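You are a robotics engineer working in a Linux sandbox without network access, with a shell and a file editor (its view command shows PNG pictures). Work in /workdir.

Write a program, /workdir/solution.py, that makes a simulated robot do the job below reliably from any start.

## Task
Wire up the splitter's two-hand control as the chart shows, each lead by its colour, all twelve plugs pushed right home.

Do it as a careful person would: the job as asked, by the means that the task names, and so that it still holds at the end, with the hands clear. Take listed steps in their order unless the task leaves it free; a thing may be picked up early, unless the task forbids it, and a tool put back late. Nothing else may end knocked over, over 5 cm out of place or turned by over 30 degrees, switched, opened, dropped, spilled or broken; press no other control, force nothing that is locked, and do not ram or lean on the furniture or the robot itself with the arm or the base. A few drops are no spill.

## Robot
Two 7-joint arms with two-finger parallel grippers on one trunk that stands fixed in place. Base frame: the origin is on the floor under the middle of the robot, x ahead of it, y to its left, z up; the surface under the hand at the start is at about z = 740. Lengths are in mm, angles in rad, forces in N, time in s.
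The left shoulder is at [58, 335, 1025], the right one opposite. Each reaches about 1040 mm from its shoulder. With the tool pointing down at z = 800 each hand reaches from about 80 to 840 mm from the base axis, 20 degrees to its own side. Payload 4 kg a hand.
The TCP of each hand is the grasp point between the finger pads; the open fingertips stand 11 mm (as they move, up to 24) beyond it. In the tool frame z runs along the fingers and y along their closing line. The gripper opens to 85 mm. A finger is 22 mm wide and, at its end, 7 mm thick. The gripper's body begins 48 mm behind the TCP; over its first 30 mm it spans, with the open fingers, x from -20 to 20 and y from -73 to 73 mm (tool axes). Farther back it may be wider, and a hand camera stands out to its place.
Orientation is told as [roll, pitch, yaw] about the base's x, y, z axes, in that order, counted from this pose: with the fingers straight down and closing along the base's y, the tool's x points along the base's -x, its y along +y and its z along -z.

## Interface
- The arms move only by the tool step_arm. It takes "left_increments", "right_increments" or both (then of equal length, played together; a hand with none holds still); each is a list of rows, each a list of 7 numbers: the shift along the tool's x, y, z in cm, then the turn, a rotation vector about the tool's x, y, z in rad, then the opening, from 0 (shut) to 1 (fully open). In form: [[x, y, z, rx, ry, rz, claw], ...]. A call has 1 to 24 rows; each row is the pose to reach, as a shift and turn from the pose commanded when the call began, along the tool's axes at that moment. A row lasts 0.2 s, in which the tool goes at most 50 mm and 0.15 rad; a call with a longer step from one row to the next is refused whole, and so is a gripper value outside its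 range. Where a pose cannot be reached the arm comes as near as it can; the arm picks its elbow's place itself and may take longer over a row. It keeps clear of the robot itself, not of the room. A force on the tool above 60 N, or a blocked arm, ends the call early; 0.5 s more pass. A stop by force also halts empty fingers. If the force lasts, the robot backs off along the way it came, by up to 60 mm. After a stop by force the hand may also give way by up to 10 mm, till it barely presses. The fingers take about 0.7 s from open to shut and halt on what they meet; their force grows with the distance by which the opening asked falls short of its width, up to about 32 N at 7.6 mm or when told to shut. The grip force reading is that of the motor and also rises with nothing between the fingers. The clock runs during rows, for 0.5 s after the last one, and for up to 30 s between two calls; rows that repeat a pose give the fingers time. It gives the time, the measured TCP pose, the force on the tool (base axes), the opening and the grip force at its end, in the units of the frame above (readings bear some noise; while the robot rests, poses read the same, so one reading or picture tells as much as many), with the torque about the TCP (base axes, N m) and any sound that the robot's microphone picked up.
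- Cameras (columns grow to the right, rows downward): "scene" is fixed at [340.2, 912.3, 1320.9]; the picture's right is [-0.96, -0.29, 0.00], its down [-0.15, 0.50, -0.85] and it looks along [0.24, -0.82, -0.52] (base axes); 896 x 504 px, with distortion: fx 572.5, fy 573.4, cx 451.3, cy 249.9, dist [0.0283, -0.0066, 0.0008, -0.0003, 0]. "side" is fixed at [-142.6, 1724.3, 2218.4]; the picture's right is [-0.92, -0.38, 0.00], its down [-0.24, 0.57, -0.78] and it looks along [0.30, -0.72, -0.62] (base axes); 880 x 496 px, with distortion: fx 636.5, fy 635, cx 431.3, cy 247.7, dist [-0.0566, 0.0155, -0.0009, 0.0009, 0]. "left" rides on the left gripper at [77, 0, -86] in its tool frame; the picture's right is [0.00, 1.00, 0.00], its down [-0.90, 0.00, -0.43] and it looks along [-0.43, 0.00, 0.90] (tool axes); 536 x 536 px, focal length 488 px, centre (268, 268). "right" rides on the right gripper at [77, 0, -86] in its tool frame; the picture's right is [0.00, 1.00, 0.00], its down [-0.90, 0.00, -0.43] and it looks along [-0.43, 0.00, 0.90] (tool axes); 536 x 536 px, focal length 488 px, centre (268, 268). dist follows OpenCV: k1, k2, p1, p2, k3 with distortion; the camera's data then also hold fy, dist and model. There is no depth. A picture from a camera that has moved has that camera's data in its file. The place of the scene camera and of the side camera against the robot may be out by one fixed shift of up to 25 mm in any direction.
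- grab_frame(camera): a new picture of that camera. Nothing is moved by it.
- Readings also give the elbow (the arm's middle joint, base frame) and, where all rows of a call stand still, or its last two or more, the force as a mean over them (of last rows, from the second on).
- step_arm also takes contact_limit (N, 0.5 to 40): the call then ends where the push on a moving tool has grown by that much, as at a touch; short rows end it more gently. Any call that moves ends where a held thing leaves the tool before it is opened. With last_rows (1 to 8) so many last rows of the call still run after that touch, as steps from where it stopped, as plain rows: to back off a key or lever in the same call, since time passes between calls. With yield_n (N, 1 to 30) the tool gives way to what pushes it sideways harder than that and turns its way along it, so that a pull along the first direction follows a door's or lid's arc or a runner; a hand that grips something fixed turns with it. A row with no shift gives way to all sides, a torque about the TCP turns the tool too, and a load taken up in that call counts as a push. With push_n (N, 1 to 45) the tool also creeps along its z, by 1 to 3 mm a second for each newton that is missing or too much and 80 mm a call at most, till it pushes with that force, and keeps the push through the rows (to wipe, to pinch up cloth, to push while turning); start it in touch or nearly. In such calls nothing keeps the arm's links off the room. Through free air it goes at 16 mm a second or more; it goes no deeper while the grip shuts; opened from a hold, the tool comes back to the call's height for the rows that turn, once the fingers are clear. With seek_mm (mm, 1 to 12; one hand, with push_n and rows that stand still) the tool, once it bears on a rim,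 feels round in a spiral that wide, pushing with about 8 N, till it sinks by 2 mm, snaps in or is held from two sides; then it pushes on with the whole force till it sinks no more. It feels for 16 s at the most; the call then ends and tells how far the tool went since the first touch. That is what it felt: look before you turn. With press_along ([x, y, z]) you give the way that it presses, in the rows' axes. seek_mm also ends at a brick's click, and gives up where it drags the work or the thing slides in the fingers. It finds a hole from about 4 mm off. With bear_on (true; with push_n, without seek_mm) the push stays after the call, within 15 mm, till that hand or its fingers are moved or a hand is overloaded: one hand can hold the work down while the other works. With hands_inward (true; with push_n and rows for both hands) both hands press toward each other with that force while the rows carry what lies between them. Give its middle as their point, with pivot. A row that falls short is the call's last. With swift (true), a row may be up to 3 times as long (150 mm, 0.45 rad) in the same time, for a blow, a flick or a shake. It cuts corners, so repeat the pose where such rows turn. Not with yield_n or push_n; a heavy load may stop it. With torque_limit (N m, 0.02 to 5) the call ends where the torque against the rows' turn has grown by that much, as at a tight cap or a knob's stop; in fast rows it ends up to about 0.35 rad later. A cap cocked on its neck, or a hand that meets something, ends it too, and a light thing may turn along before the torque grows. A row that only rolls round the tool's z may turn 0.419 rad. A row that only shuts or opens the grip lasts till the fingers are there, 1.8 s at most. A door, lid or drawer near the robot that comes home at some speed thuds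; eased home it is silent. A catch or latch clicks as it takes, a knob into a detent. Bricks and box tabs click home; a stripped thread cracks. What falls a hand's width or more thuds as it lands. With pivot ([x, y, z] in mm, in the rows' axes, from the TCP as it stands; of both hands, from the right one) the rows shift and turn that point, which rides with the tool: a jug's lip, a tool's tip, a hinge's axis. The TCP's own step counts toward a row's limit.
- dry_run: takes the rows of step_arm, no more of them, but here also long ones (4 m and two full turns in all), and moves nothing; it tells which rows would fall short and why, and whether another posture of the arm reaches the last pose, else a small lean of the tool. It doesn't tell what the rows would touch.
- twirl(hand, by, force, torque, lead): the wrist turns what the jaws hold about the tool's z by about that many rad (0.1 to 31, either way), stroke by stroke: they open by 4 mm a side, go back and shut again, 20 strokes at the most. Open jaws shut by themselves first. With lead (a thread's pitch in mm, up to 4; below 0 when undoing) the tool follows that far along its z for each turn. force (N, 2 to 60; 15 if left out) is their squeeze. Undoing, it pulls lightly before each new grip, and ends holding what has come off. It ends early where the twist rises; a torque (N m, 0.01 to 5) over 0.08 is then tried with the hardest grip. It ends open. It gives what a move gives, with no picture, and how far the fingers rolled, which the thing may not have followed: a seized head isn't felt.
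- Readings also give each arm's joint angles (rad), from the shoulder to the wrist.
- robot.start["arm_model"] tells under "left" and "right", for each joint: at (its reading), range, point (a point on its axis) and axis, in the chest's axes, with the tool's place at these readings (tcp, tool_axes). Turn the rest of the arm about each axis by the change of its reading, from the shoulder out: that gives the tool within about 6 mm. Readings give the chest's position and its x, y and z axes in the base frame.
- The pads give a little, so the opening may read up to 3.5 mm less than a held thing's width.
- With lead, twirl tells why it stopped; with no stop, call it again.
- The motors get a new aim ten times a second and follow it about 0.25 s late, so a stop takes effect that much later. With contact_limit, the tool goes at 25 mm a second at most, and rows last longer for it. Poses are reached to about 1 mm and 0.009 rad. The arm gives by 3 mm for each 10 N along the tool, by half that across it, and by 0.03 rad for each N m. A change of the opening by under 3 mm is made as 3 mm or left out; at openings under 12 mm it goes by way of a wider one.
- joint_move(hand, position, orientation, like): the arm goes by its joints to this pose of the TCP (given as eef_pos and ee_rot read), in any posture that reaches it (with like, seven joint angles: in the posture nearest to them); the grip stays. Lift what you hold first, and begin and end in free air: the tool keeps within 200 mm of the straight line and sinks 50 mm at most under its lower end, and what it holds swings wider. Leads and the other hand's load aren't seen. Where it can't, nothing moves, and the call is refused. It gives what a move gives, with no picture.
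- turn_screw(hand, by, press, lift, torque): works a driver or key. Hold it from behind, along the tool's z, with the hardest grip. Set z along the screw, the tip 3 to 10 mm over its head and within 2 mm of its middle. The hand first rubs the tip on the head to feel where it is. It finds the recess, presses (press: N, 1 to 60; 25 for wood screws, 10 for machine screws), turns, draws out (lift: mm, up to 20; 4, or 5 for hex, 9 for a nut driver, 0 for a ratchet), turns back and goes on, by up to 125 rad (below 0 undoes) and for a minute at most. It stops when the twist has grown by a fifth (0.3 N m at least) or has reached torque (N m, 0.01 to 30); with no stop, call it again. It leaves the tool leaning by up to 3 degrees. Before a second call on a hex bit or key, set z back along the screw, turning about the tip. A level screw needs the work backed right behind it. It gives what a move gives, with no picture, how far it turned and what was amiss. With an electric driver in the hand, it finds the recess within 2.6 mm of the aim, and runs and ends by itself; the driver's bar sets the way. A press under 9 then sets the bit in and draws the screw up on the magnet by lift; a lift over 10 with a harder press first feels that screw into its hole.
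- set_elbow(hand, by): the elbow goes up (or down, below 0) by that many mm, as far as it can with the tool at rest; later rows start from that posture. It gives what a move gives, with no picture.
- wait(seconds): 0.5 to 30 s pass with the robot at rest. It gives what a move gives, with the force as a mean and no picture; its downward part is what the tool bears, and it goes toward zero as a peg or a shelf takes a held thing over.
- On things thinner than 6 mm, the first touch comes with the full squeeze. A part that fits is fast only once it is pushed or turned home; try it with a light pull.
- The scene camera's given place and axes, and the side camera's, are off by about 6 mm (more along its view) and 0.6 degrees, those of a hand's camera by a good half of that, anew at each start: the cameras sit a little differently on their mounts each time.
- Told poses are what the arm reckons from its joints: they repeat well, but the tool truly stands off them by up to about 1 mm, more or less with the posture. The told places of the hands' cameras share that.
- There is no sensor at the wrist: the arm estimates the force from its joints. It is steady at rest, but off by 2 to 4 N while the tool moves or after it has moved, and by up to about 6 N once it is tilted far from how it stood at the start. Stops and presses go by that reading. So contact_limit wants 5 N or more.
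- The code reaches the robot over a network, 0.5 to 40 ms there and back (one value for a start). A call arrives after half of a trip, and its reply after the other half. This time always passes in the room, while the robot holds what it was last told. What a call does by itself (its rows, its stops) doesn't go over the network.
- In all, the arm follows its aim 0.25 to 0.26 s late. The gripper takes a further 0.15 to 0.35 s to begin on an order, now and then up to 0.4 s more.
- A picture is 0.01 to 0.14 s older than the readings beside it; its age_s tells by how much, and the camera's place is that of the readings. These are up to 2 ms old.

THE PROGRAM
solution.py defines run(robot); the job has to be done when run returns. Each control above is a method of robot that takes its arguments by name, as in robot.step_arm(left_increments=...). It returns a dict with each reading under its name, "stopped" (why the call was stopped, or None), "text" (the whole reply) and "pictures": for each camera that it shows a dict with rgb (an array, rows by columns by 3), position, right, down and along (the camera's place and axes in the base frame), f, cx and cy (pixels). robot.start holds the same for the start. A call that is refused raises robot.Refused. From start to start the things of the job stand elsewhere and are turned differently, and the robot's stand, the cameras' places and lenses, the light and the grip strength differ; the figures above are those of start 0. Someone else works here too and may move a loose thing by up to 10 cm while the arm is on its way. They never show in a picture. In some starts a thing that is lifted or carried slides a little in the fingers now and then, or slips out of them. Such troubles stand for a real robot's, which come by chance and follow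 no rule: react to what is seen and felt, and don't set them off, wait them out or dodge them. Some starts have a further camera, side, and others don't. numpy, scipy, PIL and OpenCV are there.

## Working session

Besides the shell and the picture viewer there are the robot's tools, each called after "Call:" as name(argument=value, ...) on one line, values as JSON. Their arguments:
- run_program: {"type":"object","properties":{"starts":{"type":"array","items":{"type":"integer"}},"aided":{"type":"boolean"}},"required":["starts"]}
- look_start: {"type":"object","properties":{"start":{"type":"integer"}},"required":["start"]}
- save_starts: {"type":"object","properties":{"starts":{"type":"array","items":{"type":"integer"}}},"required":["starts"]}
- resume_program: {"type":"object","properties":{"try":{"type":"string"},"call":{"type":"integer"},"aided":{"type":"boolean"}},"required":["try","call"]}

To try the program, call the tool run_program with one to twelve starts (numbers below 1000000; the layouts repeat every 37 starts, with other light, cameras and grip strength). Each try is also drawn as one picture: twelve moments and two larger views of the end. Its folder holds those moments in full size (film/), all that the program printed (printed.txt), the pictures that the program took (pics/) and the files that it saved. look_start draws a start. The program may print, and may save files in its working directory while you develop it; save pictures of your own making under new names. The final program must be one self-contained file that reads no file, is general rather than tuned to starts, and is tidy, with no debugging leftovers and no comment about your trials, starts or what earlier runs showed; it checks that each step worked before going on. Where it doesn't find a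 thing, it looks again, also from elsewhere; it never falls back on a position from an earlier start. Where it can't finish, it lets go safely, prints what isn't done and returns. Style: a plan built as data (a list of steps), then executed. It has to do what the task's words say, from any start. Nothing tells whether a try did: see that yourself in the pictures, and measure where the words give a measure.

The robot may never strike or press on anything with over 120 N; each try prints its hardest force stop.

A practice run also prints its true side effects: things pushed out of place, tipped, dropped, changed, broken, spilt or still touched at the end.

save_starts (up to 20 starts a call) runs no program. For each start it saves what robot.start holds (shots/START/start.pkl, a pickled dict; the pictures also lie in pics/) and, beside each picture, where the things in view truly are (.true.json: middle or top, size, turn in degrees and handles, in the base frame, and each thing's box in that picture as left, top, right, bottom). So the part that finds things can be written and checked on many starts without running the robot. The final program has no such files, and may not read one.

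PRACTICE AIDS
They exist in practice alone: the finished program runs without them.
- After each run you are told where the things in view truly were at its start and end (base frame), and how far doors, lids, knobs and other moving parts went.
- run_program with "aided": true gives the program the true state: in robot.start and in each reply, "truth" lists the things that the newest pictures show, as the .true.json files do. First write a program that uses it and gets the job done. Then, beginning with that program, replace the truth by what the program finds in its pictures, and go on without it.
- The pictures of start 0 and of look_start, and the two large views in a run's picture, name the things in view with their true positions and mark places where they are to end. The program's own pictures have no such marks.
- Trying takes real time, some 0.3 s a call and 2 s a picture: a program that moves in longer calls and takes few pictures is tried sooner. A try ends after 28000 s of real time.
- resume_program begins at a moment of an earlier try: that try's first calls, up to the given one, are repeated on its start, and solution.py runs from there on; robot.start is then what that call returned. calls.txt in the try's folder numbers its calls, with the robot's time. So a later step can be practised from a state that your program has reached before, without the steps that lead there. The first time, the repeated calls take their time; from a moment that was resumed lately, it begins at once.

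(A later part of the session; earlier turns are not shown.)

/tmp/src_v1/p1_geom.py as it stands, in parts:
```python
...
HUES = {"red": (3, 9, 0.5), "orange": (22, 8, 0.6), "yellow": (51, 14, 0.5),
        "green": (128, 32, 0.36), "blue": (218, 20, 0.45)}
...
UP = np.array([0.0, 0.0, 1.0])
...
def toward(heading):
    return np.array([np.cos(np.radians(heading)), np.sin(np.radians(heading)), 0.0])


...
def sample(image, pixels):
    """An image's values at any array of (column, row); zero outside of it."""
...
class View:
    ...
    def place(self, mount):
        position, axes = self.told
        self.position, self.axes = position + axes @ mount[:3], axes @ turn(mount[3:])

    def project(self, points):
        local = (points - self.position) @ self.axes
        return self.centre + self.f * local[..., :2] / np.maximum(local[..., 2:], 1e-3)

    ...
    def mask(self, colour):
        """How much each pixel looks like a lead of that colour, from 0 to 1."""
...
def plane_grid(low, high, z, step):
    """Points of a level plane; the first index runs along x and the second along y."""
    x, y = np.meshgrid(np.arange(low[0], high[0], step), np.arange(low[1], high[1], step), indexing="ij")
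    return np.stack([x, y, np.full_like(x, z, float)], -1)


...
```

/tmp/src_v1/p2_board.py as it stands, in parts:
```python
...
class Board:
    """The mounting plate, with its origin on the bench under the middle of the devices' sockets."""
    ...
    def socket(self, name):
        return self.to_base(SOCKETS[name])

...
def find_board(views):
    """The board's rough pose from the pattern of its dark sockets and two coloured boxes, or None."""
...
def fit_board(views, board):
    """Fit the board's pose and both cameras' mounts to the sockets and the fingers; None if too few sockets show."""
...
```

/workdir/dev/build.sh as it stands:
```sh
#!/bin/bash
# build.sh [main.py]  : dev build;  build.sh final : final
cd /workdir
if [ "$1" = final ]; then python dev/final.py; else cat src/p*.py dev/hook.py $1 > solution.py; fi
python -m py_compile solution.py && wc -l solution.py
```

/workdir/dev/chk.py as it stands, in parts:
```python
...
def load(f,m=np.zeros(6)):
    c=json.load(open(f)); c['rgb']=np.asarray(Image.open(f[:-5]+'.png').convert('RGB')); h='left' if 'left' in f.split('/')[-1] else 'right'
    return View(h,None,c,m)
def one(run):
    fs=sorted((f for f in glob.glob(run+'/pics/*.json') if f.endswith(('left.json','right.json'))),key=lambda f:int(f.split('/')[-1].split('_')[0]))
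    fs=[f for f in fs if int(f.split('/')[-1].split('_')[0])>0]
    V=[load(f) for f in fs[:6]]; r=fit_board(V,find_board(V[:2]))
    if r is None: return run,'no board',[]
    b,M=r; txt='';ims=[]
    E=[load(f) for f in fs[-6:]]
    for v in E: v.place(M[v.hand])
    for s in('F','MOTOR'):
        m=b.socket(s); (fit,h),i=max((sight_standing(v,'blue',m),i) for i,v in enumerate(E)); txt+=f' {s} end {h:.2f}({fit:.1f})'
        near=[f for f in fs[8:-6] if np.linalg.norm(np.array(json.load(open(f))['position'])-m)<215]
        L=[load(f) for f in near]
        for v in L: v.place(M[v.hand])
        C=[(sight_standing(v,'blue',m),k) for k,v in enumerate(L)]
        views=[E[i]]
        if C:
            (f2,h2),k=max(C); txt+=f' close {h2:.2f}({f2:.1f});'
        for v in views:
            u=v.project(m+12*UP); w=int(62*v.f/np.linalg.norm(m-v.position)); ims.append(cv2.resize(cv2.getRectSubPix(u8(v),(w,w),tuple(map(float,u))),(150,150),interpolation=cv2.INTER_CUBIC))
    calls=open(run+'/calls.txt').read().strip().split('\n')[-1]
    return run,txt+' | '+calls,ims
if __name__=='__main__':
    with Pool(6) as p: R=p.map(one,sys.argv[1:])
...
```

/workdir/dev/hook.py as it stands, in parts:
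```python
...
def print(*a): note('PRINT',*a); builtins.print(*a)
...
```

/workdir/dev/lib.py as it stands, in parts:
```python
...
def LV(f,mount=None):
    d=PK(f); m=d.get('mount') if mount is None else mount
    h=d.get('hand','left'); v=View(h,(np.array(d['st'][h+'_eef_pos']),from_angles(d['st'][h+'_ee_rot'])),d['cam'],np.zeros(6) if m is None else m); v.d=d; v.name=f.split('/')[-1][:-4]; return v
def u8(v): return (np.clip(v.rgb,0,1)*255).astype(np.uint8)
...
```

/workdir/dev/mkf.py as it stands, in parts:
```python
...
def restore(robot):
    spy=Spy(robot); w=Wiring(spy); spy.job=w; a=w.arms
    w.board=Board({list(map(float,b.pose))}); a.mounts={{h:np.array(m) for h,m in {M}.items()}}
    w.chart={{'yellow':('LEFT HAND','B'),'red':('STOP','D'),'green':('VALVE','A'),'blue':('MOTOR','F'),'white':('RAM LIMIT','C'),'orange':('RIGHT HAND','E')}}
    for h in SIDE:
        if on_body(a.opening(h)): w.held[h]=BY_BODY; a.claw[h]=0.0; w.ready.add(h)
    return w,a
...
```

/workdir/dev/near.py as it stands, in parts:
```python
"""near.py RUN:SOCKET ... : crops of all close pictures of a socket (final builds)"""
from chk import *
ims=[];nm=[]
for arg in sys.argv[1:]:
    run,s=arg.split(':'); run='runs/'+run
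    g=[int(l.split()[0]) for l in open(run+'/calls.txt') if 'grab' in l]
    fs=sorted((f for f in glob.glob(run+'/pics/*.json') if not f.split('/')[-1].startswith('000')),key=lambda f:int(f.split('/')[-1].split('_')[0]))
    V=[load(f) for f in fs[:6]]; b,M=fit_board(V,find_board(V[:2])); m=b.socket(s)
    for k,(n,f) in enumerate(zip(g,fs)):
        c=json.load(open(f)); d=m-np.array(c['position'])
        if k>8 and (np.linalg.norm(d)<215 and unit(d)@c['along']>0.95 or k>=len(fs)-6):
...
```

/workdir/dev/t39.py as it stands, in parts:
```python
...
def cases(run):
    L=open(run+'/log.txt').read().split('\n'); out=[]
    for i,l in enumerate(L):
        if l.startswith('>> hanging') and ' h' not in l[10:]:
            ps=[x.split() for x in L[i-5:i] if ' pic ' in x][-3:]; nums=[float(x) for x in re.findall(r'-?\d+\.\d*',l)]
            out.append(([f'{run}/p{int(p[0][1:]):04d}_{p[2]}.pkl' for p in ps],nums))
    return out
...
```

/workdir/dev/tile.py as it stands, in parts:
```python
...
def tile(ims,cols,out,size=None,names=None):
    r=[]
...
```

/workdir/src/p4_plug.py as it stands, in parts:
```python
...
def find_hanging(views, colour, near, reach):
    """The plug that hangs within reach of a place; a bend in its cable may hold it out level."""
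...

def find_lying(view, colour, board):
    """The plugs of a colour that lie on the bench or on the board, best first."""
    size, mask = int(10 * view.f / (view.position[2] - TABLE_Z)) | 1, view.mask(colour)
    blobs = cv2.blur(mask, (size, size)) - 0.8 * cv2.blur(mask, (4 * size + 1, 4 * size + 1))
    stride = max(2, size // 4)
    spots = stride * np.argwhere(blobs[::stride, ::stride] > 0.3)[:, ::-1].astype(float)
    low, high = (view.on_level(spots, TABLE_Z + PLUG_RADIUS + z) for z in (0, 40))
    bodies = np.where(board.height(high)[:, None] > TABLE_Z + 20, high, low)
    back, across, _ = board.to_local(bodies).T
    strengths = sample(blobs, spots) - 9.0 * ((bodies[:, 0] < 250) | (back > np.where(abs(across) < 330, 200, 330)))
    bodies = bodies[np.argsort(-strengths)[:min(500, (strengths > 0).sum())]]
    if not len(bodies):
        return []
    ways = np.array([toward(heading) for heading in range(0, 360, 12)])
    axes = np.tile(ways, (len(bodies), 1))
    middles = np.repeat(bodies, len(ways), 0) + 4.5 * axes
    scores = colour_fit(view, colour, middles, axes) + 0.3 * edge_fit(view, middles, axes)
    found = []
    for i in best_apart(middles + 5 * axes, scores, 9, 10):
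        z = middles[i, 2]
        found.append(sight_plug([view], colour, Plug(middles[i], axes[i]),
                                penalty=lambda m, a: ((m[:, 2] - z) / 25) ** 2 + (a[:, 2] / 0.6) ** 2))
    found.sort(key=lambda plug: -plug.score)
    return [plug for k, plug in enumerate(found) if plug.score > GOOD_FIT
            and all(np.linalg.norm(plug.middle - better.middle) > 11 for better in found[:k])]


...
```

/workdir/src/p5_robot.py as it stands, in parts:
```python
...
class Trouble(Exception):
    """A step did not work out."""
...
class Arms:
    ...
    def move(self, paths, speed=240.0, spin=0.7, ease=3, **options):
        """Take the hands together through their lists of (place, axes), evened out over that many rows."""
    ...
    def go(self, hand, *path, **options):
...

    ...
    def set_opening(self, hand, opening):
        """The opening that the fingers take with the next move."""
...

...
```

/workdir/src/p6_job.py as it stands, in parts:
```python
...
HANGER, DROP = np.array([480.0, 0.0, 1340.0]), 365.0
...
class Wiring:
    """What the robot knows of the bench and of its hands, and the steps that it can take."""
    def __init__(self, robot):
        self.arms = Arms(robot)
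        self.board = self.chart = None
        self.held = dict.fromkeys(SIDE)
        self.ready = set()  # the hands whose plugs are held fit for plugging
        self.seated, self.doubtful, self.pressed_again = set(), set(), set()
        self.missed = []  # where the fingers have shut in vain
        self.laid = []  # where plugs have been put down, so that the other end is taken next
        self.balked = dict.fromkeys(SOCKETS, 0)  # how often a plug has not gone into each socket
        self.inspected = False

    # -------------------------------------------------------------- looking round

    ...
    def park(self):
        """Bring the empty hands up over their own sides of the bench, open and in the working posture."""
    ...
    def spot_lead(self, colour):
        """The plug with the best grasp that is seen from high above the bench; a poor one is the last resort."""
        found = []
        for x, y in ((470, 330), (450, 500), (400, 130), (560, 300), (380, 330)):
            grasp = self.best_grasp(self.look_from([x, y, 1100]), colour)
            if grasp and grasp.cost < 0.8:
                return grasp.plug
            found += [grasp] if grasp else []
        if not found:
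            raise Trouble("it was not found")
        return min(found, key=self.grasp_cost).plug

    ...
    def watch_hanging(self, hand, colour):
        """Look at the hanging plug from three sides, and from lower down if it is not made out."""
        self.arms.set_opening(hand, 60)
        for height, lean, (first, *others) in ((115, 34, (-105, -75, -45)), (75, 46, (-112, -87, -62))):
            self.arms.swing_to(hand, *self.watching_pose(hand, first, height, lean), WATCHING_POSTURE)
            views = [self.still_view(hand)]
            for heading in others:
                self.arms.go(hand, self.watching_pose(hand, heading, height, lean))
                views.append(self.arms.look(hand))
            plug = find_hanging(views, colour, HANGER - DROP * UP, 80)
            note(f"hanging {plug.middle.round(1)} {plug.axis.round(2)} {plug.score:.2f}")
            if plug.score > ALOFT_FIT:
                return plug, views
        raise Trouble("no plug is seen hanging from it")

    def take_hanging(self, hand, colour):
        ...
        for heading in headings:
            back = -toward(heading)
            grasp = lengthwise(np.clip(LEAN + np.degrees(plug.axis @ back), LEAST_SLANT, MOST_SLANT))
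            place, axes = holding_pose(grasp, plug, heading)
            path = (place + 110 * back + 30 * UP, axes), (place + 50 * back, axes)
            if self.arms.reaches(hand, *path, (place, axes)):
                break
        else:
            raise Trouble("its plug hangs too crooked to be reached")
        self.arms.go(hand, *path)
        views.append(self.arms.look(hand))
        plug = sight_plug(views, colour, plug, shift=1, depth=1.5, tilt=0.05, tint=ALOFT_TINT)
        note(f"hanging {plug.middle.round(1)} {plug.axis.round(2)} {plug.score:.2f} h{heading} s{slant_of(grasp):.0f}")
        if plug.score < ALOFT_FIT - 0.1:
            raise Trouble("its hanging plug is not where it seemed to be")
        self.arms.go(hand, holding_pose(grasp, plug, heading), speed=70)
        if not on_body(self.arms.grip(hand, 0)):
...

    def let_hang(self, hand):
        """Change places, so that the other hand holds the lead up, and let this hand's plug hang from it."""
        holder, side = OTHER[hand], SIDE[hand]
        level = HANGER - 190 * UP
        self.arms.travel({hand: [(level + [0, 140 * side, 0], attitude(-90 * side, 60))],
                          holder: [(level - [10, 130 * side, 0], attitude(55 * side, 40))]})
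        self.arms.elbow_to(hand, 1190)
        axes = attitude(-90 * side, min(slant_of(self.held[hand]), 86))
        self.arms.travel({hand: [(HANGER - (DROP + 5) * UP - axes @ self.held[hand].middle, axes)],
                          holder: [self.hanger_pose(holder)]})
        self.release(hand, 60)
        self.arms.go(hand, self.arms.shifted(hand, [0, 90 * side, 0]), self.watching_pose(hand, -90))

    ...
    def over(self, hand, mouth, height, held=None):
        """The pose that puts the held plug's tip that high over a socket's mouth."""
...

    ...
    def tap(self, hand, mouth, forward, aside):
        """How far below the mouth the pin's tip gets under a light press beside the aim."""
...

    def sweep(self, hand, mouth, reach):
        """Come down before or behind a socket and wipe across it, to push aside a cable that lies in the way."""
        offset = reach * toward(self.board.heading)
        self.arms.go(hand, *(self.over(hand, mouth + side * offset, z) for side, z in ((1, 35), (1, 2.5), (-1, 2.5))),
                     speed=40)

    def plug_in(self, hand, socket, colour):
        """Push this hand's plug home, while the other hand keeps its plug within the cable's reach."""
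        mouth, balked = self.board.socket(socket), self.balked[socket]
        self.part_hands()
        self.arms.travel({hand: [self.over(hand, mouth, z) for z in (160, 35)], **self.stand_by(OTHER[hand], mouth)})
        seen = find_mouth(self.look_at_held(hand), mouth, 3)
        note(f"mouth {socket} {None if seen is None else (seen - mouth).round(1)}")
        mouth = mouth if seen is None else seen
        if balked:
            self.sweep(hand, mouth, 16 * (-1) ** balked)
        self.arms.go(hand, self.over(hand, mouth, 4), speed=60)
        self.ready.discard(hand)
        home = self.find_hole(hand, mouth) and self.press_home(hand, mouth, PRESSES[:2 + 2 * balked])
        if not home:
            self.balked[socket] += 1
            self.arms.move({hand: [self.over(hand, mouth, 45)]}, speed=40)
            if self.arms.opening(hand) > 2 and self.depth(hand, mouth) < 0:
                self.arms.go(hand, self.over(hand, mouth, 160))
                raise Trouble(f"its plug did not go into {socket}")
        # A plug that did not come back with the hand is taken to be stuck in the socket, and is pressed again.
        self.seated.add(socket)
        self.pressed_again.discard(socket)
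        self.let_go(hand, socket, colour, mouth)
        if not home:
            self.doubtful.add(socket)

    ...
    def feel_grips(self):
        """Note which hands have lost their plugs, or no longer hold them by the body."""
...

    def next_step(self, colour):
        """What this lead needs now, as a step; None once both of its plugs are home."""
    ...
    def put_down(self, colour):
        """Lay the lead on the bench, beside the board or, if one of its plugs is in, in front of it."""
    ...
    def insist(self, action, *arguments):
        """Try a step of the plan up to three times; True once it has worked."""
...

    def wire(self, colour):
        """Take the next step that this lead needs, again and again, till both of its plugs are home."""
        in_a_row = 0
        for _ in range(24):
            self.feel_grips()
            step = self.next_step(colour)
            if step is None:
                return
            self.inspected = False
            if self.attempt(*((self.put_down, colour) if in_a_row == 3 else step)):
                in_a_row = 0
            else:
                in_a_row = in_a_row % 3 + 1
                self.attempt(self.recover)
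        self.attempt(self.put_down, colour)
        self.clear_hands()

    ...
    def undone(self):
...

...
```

View /workdir/view/t.png

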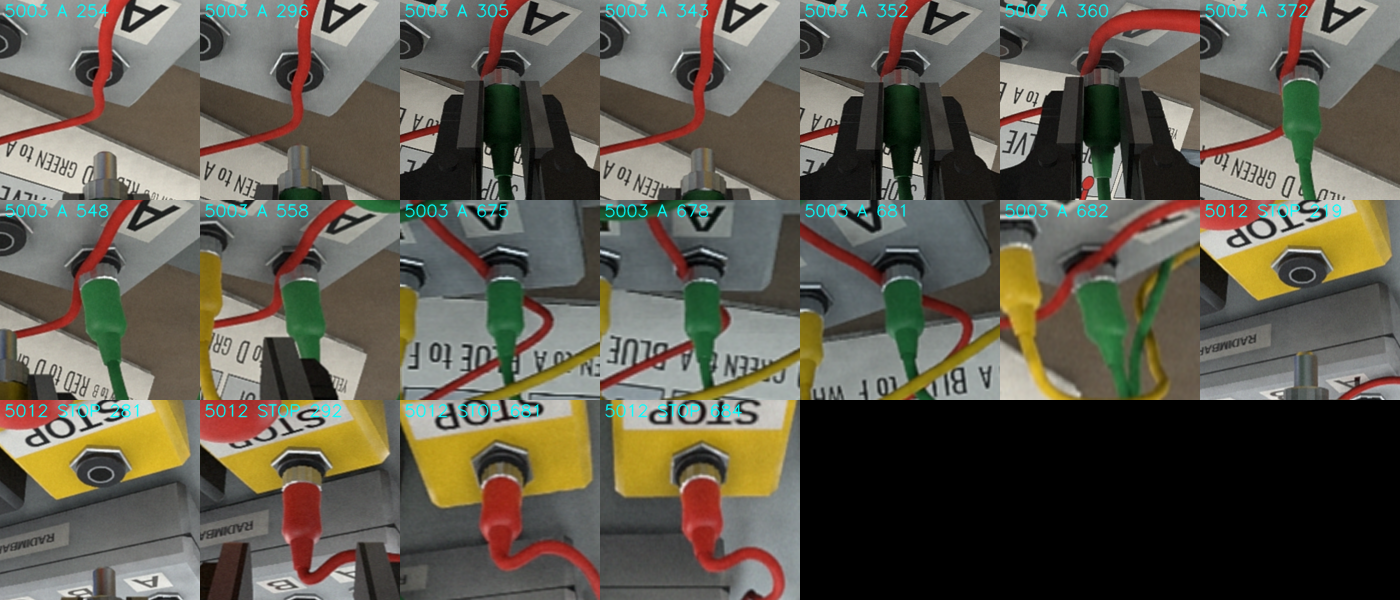

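```bash
cd /workdir; grep -c "did not go" runs/0{36,37,38,46,47}_*/printed.txt | grep -v ":0"; grep -h "did not go" runs/0{36,37,38,46,47}_*/printed.txt | sort | uniq -c | sort -rn; cat dev/lib.py; nproc
```

```text
runs/036_start2021/printed.txt:1
runs/036_start2033/printed.txt:6
runs/037_start2052/printed.txt:1
runs/038_start3004/printed.txt:1
runs/046_start3025/printed.txt:1
runs/046_start4016/printed.txt:1
runs/046_start4023/printed.txt:1
runs/046_start4027/printed.txt:2
runs/047_start5003/printed.txt:2
runs/047_start5012/printed.txt:1
runs/047_start5021/printed.txt:1
      4 plug_in: its plug did not go into MOTOR.
      4 plug_in: its plug did not go into A.
      3 plug_in: its plug did not go into RAM LIMIT.
      2 plug_in: its plug did not go into STOP.
      2 plug_in: its plug did not go into F.
      1 plug_in: its plug did not go into VALVE.
      1 plug_in: its plug did not go into D.
      1 plug_in: its plug did not go into C.
import sys,time,glob,pickle,json; sys.path.insert(0,'/workdir/dev')
exec(''.join(open(f).read() for f in sorted(glob.glob('/workdir/src/p[1-4]*.py'))))
from tile import tile
def PK(f):
    d=pickle.load(open(f,'rb'))
    if np.ndim(d['cam']['rgb'])<3: d['cam']['rgb']=cv2.imdecode(d['cam']['rgb'],1)
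    return d
def LV(f,mount=None):
    d=PK(f); m=d.get('mount') if mount is None else mount
    h=d.get('hand','left'); v=View(h,(np.array(d['st'][h+'_eef_pos']),from_angles(d['st'][h+'_ee_rot'])),d['cam'],np.zeros(6) if m is None else m); v.d=d; v.name=f.split('/')[-1][:-4]; return v
def u8(v): return (np.clip(v.rgb,0,1)*255).astype(np.uint8)
def draw(v,plugs,crop=None,k=3,col=(0,255,255)):
    im=u8(v); u=v.project(plugs[0].middle) if plugs else np.array([268,268])
    if crop is None: k=1; o=np.zeros(2)
    else:
        crop=int(crop*v.f/np.linalg.norm(plugs[0].middle-v.position)); o=np.round(u-crop); im=cv2.getRectSubPix(im,(2*crop+1,2*crop+1),(float(o[0]+crop),float(o[1]+crop))); k=k/(2*crop+1)
        im=cv2.resize(im,None,fx=k,fy=k,interpolation=cv2.INTER_CUBIC)
    for p in plugs:
        for q in plug_pixels(v,p.middle[None],p.axis[None],OUTLINE.mean(0))[0]:
            q=(q-o+.5)*k-.5; cv2.circle(im,(int(q[0]*8),int(q[1]*8)),7,col,-1,cv2.LINE_AA,3)
    return im
def tl(p): return round(float(np.degrees(np.arccos(-p.axis[2]))),1)
2
```

```bash
cd /workdir; cat > dev/t46.py <<'E'
"""collect first looks at sockets (dev runs) -> dev/looks.pkl"""
from lib import *
import re
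out=[]
for run in sorted(glob.glob('runs/036_*')+glob.glob('runs/037_*')+glob.glob('runs/046_*')):
    L=open(run+'/log.txt').read().split('\n')
    for i,l in enumerate(L):
        m=re.match(r'>> mouth (.+?) (None|\[.*)',l)
        if not m: continue
        p=[x for x in L[:i] if ' pic ' in x][-1].split(); f=f'{run}/p{int(p[0][1:]):04d}_{p[2]}.pkl'
        rest=[]
        for x in L[i+1:]:
            if x.startswith('>> mouth') or x.startswith('>> standing'): break
            rest.append(x)
        taps=sum(x.startswith('>> tap') for x in rest); rocks=sum(x.startswith('>> rock') for x in rest); bad=any('did not go' in x for x in rest)
        out.append((f,m[1],m[2]=='None',taps,rocks,bad))
pickle.dump(out,open('dev/looks.pkl','wb')); print(len(out))
import collections
print(collections.Counter((o[2],o[5],min(o[4],4)) for o in out))
S=[o for o in out if o[2] or o[5] or o[4]>2]
ims=[];nm=[]
for f,s,none,taps,rocks,bad in S:
    v=LV(f); m=Board(v.d['board']).socket(s); u=v.project(m); w=int(80*v.f/np.linalg.norm(m-v.position))
    ims.append(cv2.resize(cv2.getRectSubPix(u8(v),(w,w),tuple(map(float,u))),(170,170),interpolation=cv2.INTER_CUBIC)); nm.append(f"{f.split('/')[1][-4:]} {s[:3]} {'N'*none}{'X'*bad} {taps}/{rocks}")
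tile(ims,9,'view/t.png',None,nm)
E
python dev/t46.py
```

```text
441
Counter({(False, False, 2): 391, (True, False, 2): 17, (False, False, 3): 17, (False, True, 4): 4, (False, True, 1): 3, (False, True, 0): 2, (False, False, 4): 2, (True, True, 4): 2, (False, True, 2): 1, (True, True, 2): 1, (True, False, 3): 1})
```

View /workdir/view/t.png

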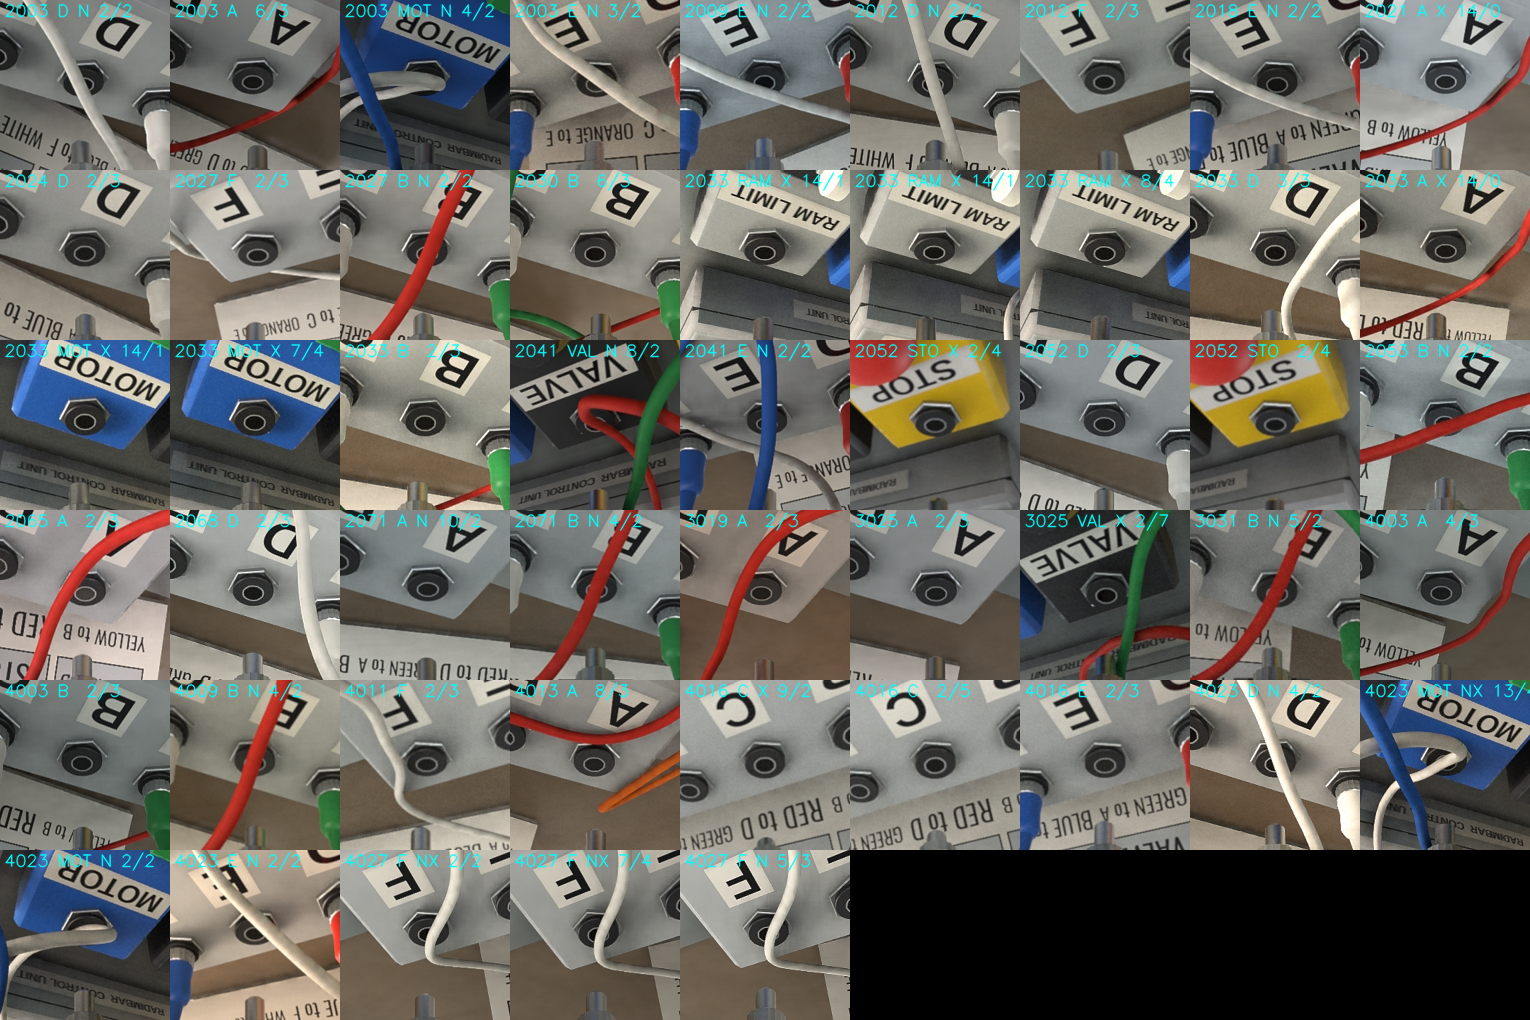

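```bash
cd /workdir
python - <<'E'
s=open('/workdir/src/p4_plug.py').read()
new='''def hangs_along(views, other, colour, near):
    """The length of a cable of the other colour that all the views show in the air close to a lead."""
    step = 5.0
    points = np.array([plane_grid(near - 90, near + 90, near[2] + z, 2.0) for z in np.arange(-60, 160, step)])
    agreed = 1.0
    for view in views:
        thin = cv2.morphologyEx(view.mask(other), cv2.MORPH_TOPHAT, np.ones((1, 61)))
        thin = cv2.dilate(cv2.blur(thin, (3, 3)) - cv2.dilate(view.mask(colour), np.ones((9, 9))), np.ones((5, 5)))
        agreed = np.minimum(agreed, sample(thin, view.project(points)))
    return step * (agreed.max((1, 2)) > 0.5).sum()


def find_lying('''
s=s.replace('def find_lying(',new,1)
open('/workdir/src/p4_plug.py','w').write(s)
E
cat > dev/t47.py <<'E'
"""hangs_along on all stored hanging views"""
from chk import *
import re
near=np.array([480,0,975.])
def final(run,calls,colour):
    run='runs/'+run
    g=[int(l.split()[0]) for l in open(run+'/calls.txt') if 'grab' in l]
    fs=sorted((f for f in glob.glob(run+'/pics/*.json') if not f.split('/')[-1].startswith('000')),key=lambda f:int(f.split('/')[-1].split('_')[0]))
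    V=[load(f) for f in fs[:6]]; b,M=fit_board(V,find_board(V[:2]))
    V=[load(fs[g.index(c)]) for c in calls]
    for v in V: v.place(M[v.hand])
    t=time.time(); print(run,calls,{o:hangs_along(V,o,colour,near) for o in HUES if o!=colour},time.time()-t)
def dev(run):
    L=open(run+'/log.txt').read().split('\n'); out=[]
    for i,l in enumerate(L):
        if l.startswith('>> hanging') and ' h' not in l[5:]:
            P=[x.split() for x in L[:i] if ' pic ' in x][-3:]; F=[f'{run}/p{int(p[0][1:]):04d}_{p[2]}.pkl' for p in P]
            V=[LV(f) for f in F]; c=V[0].d['colour']
            out+=[(hangs_along(V,o,c,near),c,o,F) for o in HUES if o!=c]
    return out
if __name__=='__main__':
    final('047_start5021',(162,164,166),'red'); final('047_start5021',(211,213,215),'red')
    with Pool(2) as p: R=sum(p.map(dev,sorted(glob.glob('runs/036_*')+glob.glob('runs/037_*')+glob.glob('runs/046_*'))),[])
    R.sort(key=lambda r:-r[0]); print(len(R),sum(r[0]>0 for r in R)); pickle.dump(R[:50],open('/tmp/t47.pkl','wb'))
    for r in R[:20]: print(r[:3],r[3][0])
E
time python dev/t47.py
```

```text
runs/047_start5021 (162, 164, 166) {'orange': np.float64(0.0), 'yellow': np.float64(0.0), 'green': np.float64(0.0), 'blue': np.float64(180.0)} 0.2965583801269531
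runs/047_start5021 (211, 213, 215) {'orange': np.float64(0.0), 'yellow': np.float64(0.0), 'green': np.float64(0.0), 'blue': np.float64(5.0)} 0.27364110946655273
1870 258
(np.float64(70.0), 'blue', 'red') runs/046_start4013/p0593_right.pkl
(np.float64(70.0), 'yellow', 'red') runs/046_start4013/p0686_right.pkl
(np.float64(65.0), 'blue', 'red') runs/046_start3019/p0411_right.pkl
(np.float64(60.0), 'yellow', 'red') runs/046_start3019/p0506_right.pkl
(np.float64(55.0), 'green', 'red') runs/036_start2006/p0227_right.pkl
(np.float64(55.0), 'blue', 'red') runs/037_start2053/p0382_right.pkl
(np.float64(55.0), 'yellow', 'red') runs/037_start2053/p0480_right.pkl
(np.float64(55.0), 'yellow', 'red') runs/037_start2059/p0469_right.pkl
(np.float64(50.0), 'yellow', 'blue') runs/037_start2059/p0438_left.pkl
(np.float64(50.0), 'orange', 'blue') runs/037_start2059/p0561_left.pkl
(np.float64(45.0), 'blue', 'red') runs/036_start2012/p0369_right.pkl
(np.float64(45.0), 'blue', 'red') runs/037_start2041/p0368_right.pkl
(np.float64(45.0), 'green', 'red') runs/037_start2044/p0233_right.pkl
(np.float64(45.0), 'blue', 'red') runs/037_start2044/p0366_right.pkl
(np.float64(45.0), 'yellow', 'red') runs/037_start2044/p0459_right.pkl
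(np.float64(45.0), 'orange', 'red') runs/037_start2044/p0530_right.pkl
(np.float64(45.0), 'green', 'red') runs/046_start3028/p0226_right.pkl
(np.float64(45.0), 'yellow', 'blue') runs/046_start4023/p0551_right.pkl
(np.float64(45.0), 'orange', 'blue') runs/046_start4023/p0624_right.pkl
(np.float64(45.0), 'green', 'red') runs/046_start4027/p0226_right.pkl
real	1m19.551s
user	2m12.091s
sys	0m10.772s
```

```bash
cd /workdir; python - <<'E'
import re
s=open('dev/t47.py').read()
s=s.replace("for o in HUES if o!=c]","for o in ORD[ORD.index(c)+1:]]").replace("near=np","ORD=('white','red','green','blue','yellow','orange')\nnear=np").replace("R[:20]","R[:8]")
open('dev/t47.py','w').write(s)
E
python dev/t47.py
```

```text
runs/047_start5021 (162, 164, 166) {'orange': np.float64(0.0), 'yellow': np.float64(0.0), 'green': np.float64(0.0), 'blue': np.float64(180.0)} 0.303570032119751
runs/047_start5021 (211, 213, 215) {'orange': np.float64(0.0), 'yellow': np.float64(0.0), 'green': np.float64(0.0), 'blue': np.float64(5.0)} 0.2879788875579834
1150 62
(np.float64(35.0), 'blue', 'yellow') runs/036_start2033/p1088_right.pkl
(np.float64(25.0), 'white', 'yellow') runs/036_start2033/p1018_right.pkl
(np.float64(20.0), 'red', 'orange') runs/037_start2052/p0186_right.pkl
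(np.float64(20.0), 'blue', 'orange') runs/037_start2052/p0450_right.pkl
(np.float64(20.0), 'white', 'orange') runs/037_start2056/p0042_right.pkl
(np.float64(20.0), 'red', 'blue') runs/037_start2059/p0145_left.pkl
(np.float64(20.0), 'green', 'blue') runs/037_start2059/p0265_left.pkl
(np.float64(20.0), 'red', 'blue') runs/046_start4003/p0137_left.pkl
```

```bash
cd /workdir; python - <<'E'
p='/workdir/src/p6_job.py'
s=open(p).read()
def rep(a,b):
    global s
    assert s.count(a)==1,(s.count(a),a)
    s=s.replace(a,b)
rep('''        self.inspected = False

    # -------------------------------------------------------------- looking round''','''        self.searches = 0  # how often the present lead has been looked for in vain
        self.inspected = False

    # -------------------------------------------------------------- looking round''')
rep('''        if not found:
            raise Trouble("it was not found")''','''        if not found:
            self.searches += 1
            raise Trouble("it was not found")''')
rep('''        self.arms.set_opening(hand, 60)
        for height, lean, (first''','''        near = HANGER - DROP * UP
        loose = [other for other in HUES if other != colour and not self.seated & set(self.chart[other])]
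        self.arms.set_opening(hand, 60)
        for height, lean, (first''')
rep('''            plug = find_hanging(views, colour, HANGER - DROP * UP, 80)
''','''            if any(length_aloft(views, other, colour, near) > 80 for other in loose):
                self.start_afresh(colour, "another lead hung with it")
            plug = find_hanging(views, colour, near, 80)
''')
rep('''            raise Trouble("its plug hangs too crooked to be reached")''','''            self.start_afresh(colour, "its plug hung too crooked to be reached")''')
rep('''    def let_hang(self, hand):''','''    def start_afresh(self, colour, reason):
        """Put down a lead that cannot be taken as it hangs, and tell the trouble."""
        self.park()
        self.put_down(colour)
        raise Trouble(reason)

    def let_hang(self, hand):''')
rep('''    def sweep(self, hand, mouth, reach):
        """Come down before or behind a socket and wipe across it, to push aside a cable that lies in the way."""
        offset = reach * toward(self.board.heading)
        self.arms.go(hand, *(self.over(hand, mouth + side * offset, z) for side, z in ((1, 35), (1, 2.5), (-1, 2.5))),
                     speed=40)
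''','''    def sweep(self, hand, mouth):
        """Wipe the pin outward just above a socket's rim, to all four sides, to push off a cable that lies on it."""
        height = 1 - np.clip(self.tap(hand, mouth, 0, 5.5), 0.5, 4)
        ends = mouth + np.array([(0, 15, 0), (0, -15, 0), (17, 0, 0), (-17, 0, 0)]) @ self.board.axes.T
        strokes = [self.over(hand, spot, height) for end in ends for spot in (mouth, end)]
        self.arms.move({hand: [self.over(hand, mouth, 6), *strokes, self.over(hand, mouth, 4)]}, speed=25, ease=1)
''')
rep('''        mouth = mouth if seen is None else seen
        if balked:
            self.sweep(hand, mouth, 16 * (-1) ** balked)
        self.arms.go(hand, self.over(hand, mouth, 4), speed=60)
        self.ready.discard(hand)
''','''        mouth = mouth if seen is None else seen
        self.arms.go(hand, self.over(hand, mouth, 4), speed=60)
        self.ready.discard(hand)
        if balked or seen is None:
            self.sweep(hand, mouth)
''')
rep('''        in_a_row = 0
        for _ in range(24):
            self.feel_grips()
            step = self.next_step(colour)
            if step is None:
                return
''','''        in_a_row = self.searches = 0
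        for _ in range(24):
            self.feel_grips()
            step = self.next_step(colour)
            if step is None or self.searches == 2:
                return
''')
open(p,'w').write(s)
p='/workdir/src/p4_plug.py'
s=open(p).read()
rep('def hangs_along(','def length_aloft(')
rep('"""The length of a cable of the other colour that all the views show in the air close to a lead."""','"""How much cable of the other colour all the views show in the air about the place where a lead hangs."""')
open(p,'w').write(s)
E
sed -i 's/hangs_along/length_aloft/g' dev/t47.py; awk '$1>=244 && $1<=262' runs/047_start5003/calls.txt | tr '\n' ';'; echo; grep -n "mouth F" -B4 runs/046_start4027/log.txt | cut -c1-150 | head -8; cat dev/mkx.py
```

```text
244 454.2 s step_arm;245 454.3 s grab_frame;246 456.5 s dry_run;247 459.0 s step_arm;248 459.0 s grab_frame;249 460.9 s step_arm;250 462.7 s step_arm;251 464.4 s step_arm;252 466.1 s step_arm;253 469.3 s step_arm;254 469.3 s grab_frame;255 470.9 s step_arm;256 472.7 s step_arm;257 474.4 s step_arm;258 477.4 s step_arm;259 478.1 s step_arm;260 482.6 s step_arm;261 483.3 s step_arm;262 485.9 s step_arm;
410-#355 plug_in/part_hands t=639/1237 l [465,117,1180] F[0,0,2] op14.8 j[-0.9,1.0,-2.2,1.9,-2.1,-1.0,-0.3] e1245 | r [424,-93,987] F[3,-1,-2] op14.8 
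411-#356 plug_in t=642/1246 l [637,-102,878] F[1,1,2] op14.8 j[0.2,1.1,-1.1,1.4,-1.6,-1.0,-1.2] e1227 | r [522,-326,950] F[2,0,-2] op14.4 j[-1.1,1.3,-
412-#357 pic left plug_in/look_at_held 
413->> held [0.56 0.5  0.05] 0.94
414:>> mouth F None
--
454-#391 plug_in/part_hands t=702/1383 l [501,99,999] F[0,-1,0] op14.4 j[-0.4,1.3,-2.0,1.4,-2.1,-1.6,0.7] e1142 | r [466,-117,1179] F[3,0,-1] op14.4 j
455-#392 plug_in t=705/1394 l [640,-102,879] F[0,0,1] op14.4 j[0.2,1.2,-1.3,1.2,-1.6,-1.2,-1.0] e1186 | r [522,-326,950] F[3,0,-3] op14.4 j[-1.1,1.3,-
# mkx.py RUN PIC BODY : dev build that restores the job's state from a saved picture and runs BODY
import sys,pickle,glob,numpy as np,subprocess
run,n,body=sys.argv[1:4]; fs=sorted(glob.glob(f'runs/{run}/p*.pkl')); d=pickle.load(open([f for f in fs if int(f.split('/p')[-1][:4])<=int(n)][-1],'rb'))
M={}
for f in fs[10:]:
    e=pickle.load(open(f,'rb')); M[e['hand']]=list(map(float,e['mount']))
    if len(M)==2: break
H={h:v and [list(map(float,x)) for x in v] for h,v in d['held'].items()}
open('/tmp/m_x.py','w').write(f'''
def restore(robot):
    spy=Spy(robot); w=Wiring(spy); spy.job=w; a=w.arms; spy.colour={d['colour']!r}
    w.board=Board({list(map(float,d['board']))}); a.mounts={{h:np.array(m) for h,m in {M}.items()}}
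    w.chart={{'yellow':('LEFT HAND','B'),'red':('STOP','D'),'green':('VALVE','A'),'blue':('MOTOR','F'),'white':('RAM LIMIT','C'),'orange':('RIGHT HAND','E')}}
    w.seated={d['seated'] or set()}
    for h,v in {H}.items():
        if v: w.held[h]=Plug(*v); a.claw[h]=0.0; w.ready.add(h)
    return w,a
'''+open(body).read())
subprocess.run(['dev/build.sh','/tmp/m_x.py'])
```

Call:
save_starts(starts=[5021,5003])

```text
shots/5021: start.pkl, pics/000_scene.true.json, pics/000_right.true.json, pics/000_left.true.json, pics/000_side.true.json
shots/5003: start.pkl, pics/000_scene.true.json, pics/000_right.true.json, pics/000_left.true.json, pics/000_side.true.json
```

```bash
cd /workdir; cat > /tmp/b1.py <<'E'
def run(robot):
    w,a=restore(robot); w.ready.clear(); w.seated={'C','RAM LIMIT'}
    for c in ('red','blue'):
        w.arms.robot.colour=c; w.insist(Wiring.wire,c)
    print(w.undone())
E
python dev/mkf.py 047_start5021 /tmp/b1.py
```

```text
1409 solution.py
[ 5.82929583e+02 -2.33765909e-01  7.39944012e+02  3.49078857e-04] {'left': array([-2.25641670e+00, -4.97831706e+00, -2.40706206e+00,  1.16503355e-03,
       -2.64160924e-03, -4.87343739e-04]), 'right': array([-3.66573794e-03,  3.15138776e+00, -3.26695606e+00, -1.28964521e-02,
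       -3.00582682e-04,  3.21426440e-03])}
```

Call:
resume_program(try="047_start5021", call=151, aided=false)

```text
start 5021: the program ran to its end; ended at 1162 s after 446 calls; force stops 0; side effects: none; picture: runs/049_start5021/film.png
truly, at the start (base frame, mm): green lead middle [617.0, 366.0, 743.0]; green plug middle [491.0, 362.0, 747.0], turned -78.0 degrees; green plug middle [493.0, 335.0, 747.0], turned -79.0 degrees; yellow lead middle [571.0, -453.0, 743.0]; yellow plug middle [448.0, -420.0, 747.0], turned -98.0 degrees; yellow plug middle [444.0, -454.0, 747.0], turned -98.0 degrees; white lead middle [689.0, 330.0, 744.0]; white plug middle [571.0, 281.0, 747.0], turned -63.0 degrees; white plug middle [587.0, 257.0, 747.0], turned -62.0 degrees; red lead middle [721.0, -298.0, 744.0]; red plug middle [603.0, -248.0, 747.0], turned -107.0 degrees; red plug middle [599.0, -268.0, 747.0], turned -107.0 degrees; orange lead middle [601.0, 413.0, 748.0]; orange plug middle [484.0, 458.0, 748.0], turned 67.0 degrees; orange plug middle [477.0, 436.0, 747.0], turned 80.0 degrees; blue lead middle [746.0, -308.0, 746.0]
truly, at the end (base frame, mm): green lead middle [617.0, 366.0, 743.0]; green plug middle [491.0, 362.0, 747.0], turned -78.0 degrees; green plug middle [493.0, 335.0, 747.0], turned -79.0 degrees; yellow lead middle [571.0, -453.0, 743.0]; yellow plug middle [448.0, -420.0, 747.0], turned -98.0 degrees; yellow plug middle [444.0, -454.0, 747.0], turned -98.0 degrees; white lead middle [695.0, -89.0, 822.0]; white plug middle [699.0, 21.0, 812.0], turned -163.0 degrees; white plug middle [582.0, -117.0, 796.0], turned -24.0 degrees; red lead middle [617.0, 19.0, 865.0]; red plug middle [699.0, -21.0, 812.0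], turned -88.0 degrees; red plug middle [582.0, 117.0, 796.0], turned -25.0 degrees; orange lead middle [601.0, 413.0, 748.0]; orange plug middle [484.0, 458.0, 748.0], turned 67.0 degrees; orange plug middle [477.0, 436.0, 747.0], turned 80.0 degrees; blue lead middle [696.0, -48.0, 875.0]
take_hanging: another lead hung with it.
pick_up: something is in the way of the fingers.
take_hanging: another lead hung with it.
pick_up: something is in the way of the fingers.
pick_up: something is in the way of the fingers.
take_hanging: another lead hung with it.
pick_up: its plug has moved.
['LEFT HAND', 'VALVE', 'RIGHT HAND', 'A', 'B', 'E']
```

```bash
cd /workdir; grep "pic .* \(pick_up\|spot_lead\|watch_hanging\)\|PRINT\|>> lying" runs/049_start5021/log.txt | awk '{printf "%s ", ($1==">>")? "\n"$0 : $1}' | cut -c1-220; cat > dev/dp.py <<'E'
"""dp.py RUN N,N,... [cols size]: tile dev pictures by number"""
from lib import *
fs=[glob.glob(f'runs/{sys.argv[1]}/p{int(n):04d}_*.pkl')[0] for n in sys.argv[2].split(',')]
cols,size=(int(sys.argv[3]),int(sys.argv[4])) if len(sys.argv)>3 else (4,380)
tile([u8(LV(f)) for f in fs],cols,'view/t.png',size,[f.split('/')[-1][:-4] for f in fs])
E
```

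```text
#4 #6 #8 #10 #12 
>> PRINT take_hanging: another lead hung with it. #32 #33 #35 #37 
>> lying [ 706.  -349.2  745.1] [ 0.75 -0.65 -0.08] 2.10 0.5 True 28 
>> PRINT pick_up: something is in the way of the fingers. #48 #49 #51 #53 
>> lying [ 455.2 -375.5  746.2] [-0.8   0.59 -0.07] 2.18 0.4 True 28 #60 #62 #64 #66 #68 #70 #72 #74 #76 #78 
>> PRINT take_hanging: another lead hung with it. #98 #99 #101 #103 
>> lying [ 661.  -293.9  746.1] [ 0.93 -0.36 -0.09] 2.18 0.4 False 20 #114 #115 #117 #119 
>> lying [ 664.7 -322.4  745.2] [ 0.84 -0.54 -0.08] 2.12 0.4 True 28 
>> PRINT pick_up: something is in the way of the fingers. #130 #131 #133 #135 
>> lying [ 665.1 -322.7  746.3] [ 0.84 -0.54 -0.1 ] 2.09 0.4 False 20 
>> PRINT pick_up: something is in the way of the fingers. #146 #147 #149 #151 
>> lying [ 431.3 -368.7  745.7] [-0.95  0.31 -0.1 ] 2.11 0.5 True 28 #158 #160 #162 #164 #166 #168 #170 #172 #174 #176 
>> PRINT take_hanging: another lead hung with it. #196 #197 #199 #201 
>> lying [ 636.1 -293.6  746.6] [ 0.9  -0.42 -0.09] 2.23 0.5 False 20 #212 #213 #215 #217 
>> lying [ 460.7 -251.4  745.8] [ 0.9  -0.16  0.4 ] 1.60 2.8 True 28 
>> PRINT pick_up: its plug has moved. #226 #227 #229 #231 
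>> lying [ 646.7 -318.8  747.7] [ 0.81 -0.57 -0.13] 2.21 0.1 False 20 #241 #242 #244 #246 
>> lying [ 642.4 -372.7  746. ] [ 0.64 -0.76 -0.14] 2.07 0.4 True 28 #253 #255 #257 #259 #261 #263 #283 #285 #287 #289 #291 #337 #338 #340 #342 
>> lying [692.6 208.5 753. ] [ 0.94  0.17 -0.28] 2.14 1.3 True 28 #350 #352 #354 #356 #358 #360 #362 #364 #366 #368 #370 #372 #374 #394 #396 #398 #400 #402 #404 
>> PRINT ['LEFT HAND', 'VALVE', 'RIGHT HAND', 'A', 'B', 'E'] 
```

```bash
cd /workdir; python dev/dp.py 049_start5021 33,37,51,76,99,115,147,174,197,213,227,242,338,342,372 5 300
```

```text
Traceback (most recent call last):
  File "/workdir/dev/dp.py", line 3, in <module>
    fs=[glob.glob(f'runs/{sys.argv[1]}/p{int(n):04d}_*.pkl')[0] for n in sys.argv[2].split(',')]
        ~~~~~~~~~~~~~~~~~~~~~~~~~~~~~~~~~~~~~~~~~~~~~~~~~~~~^^^
IndexError: list index out of range
```

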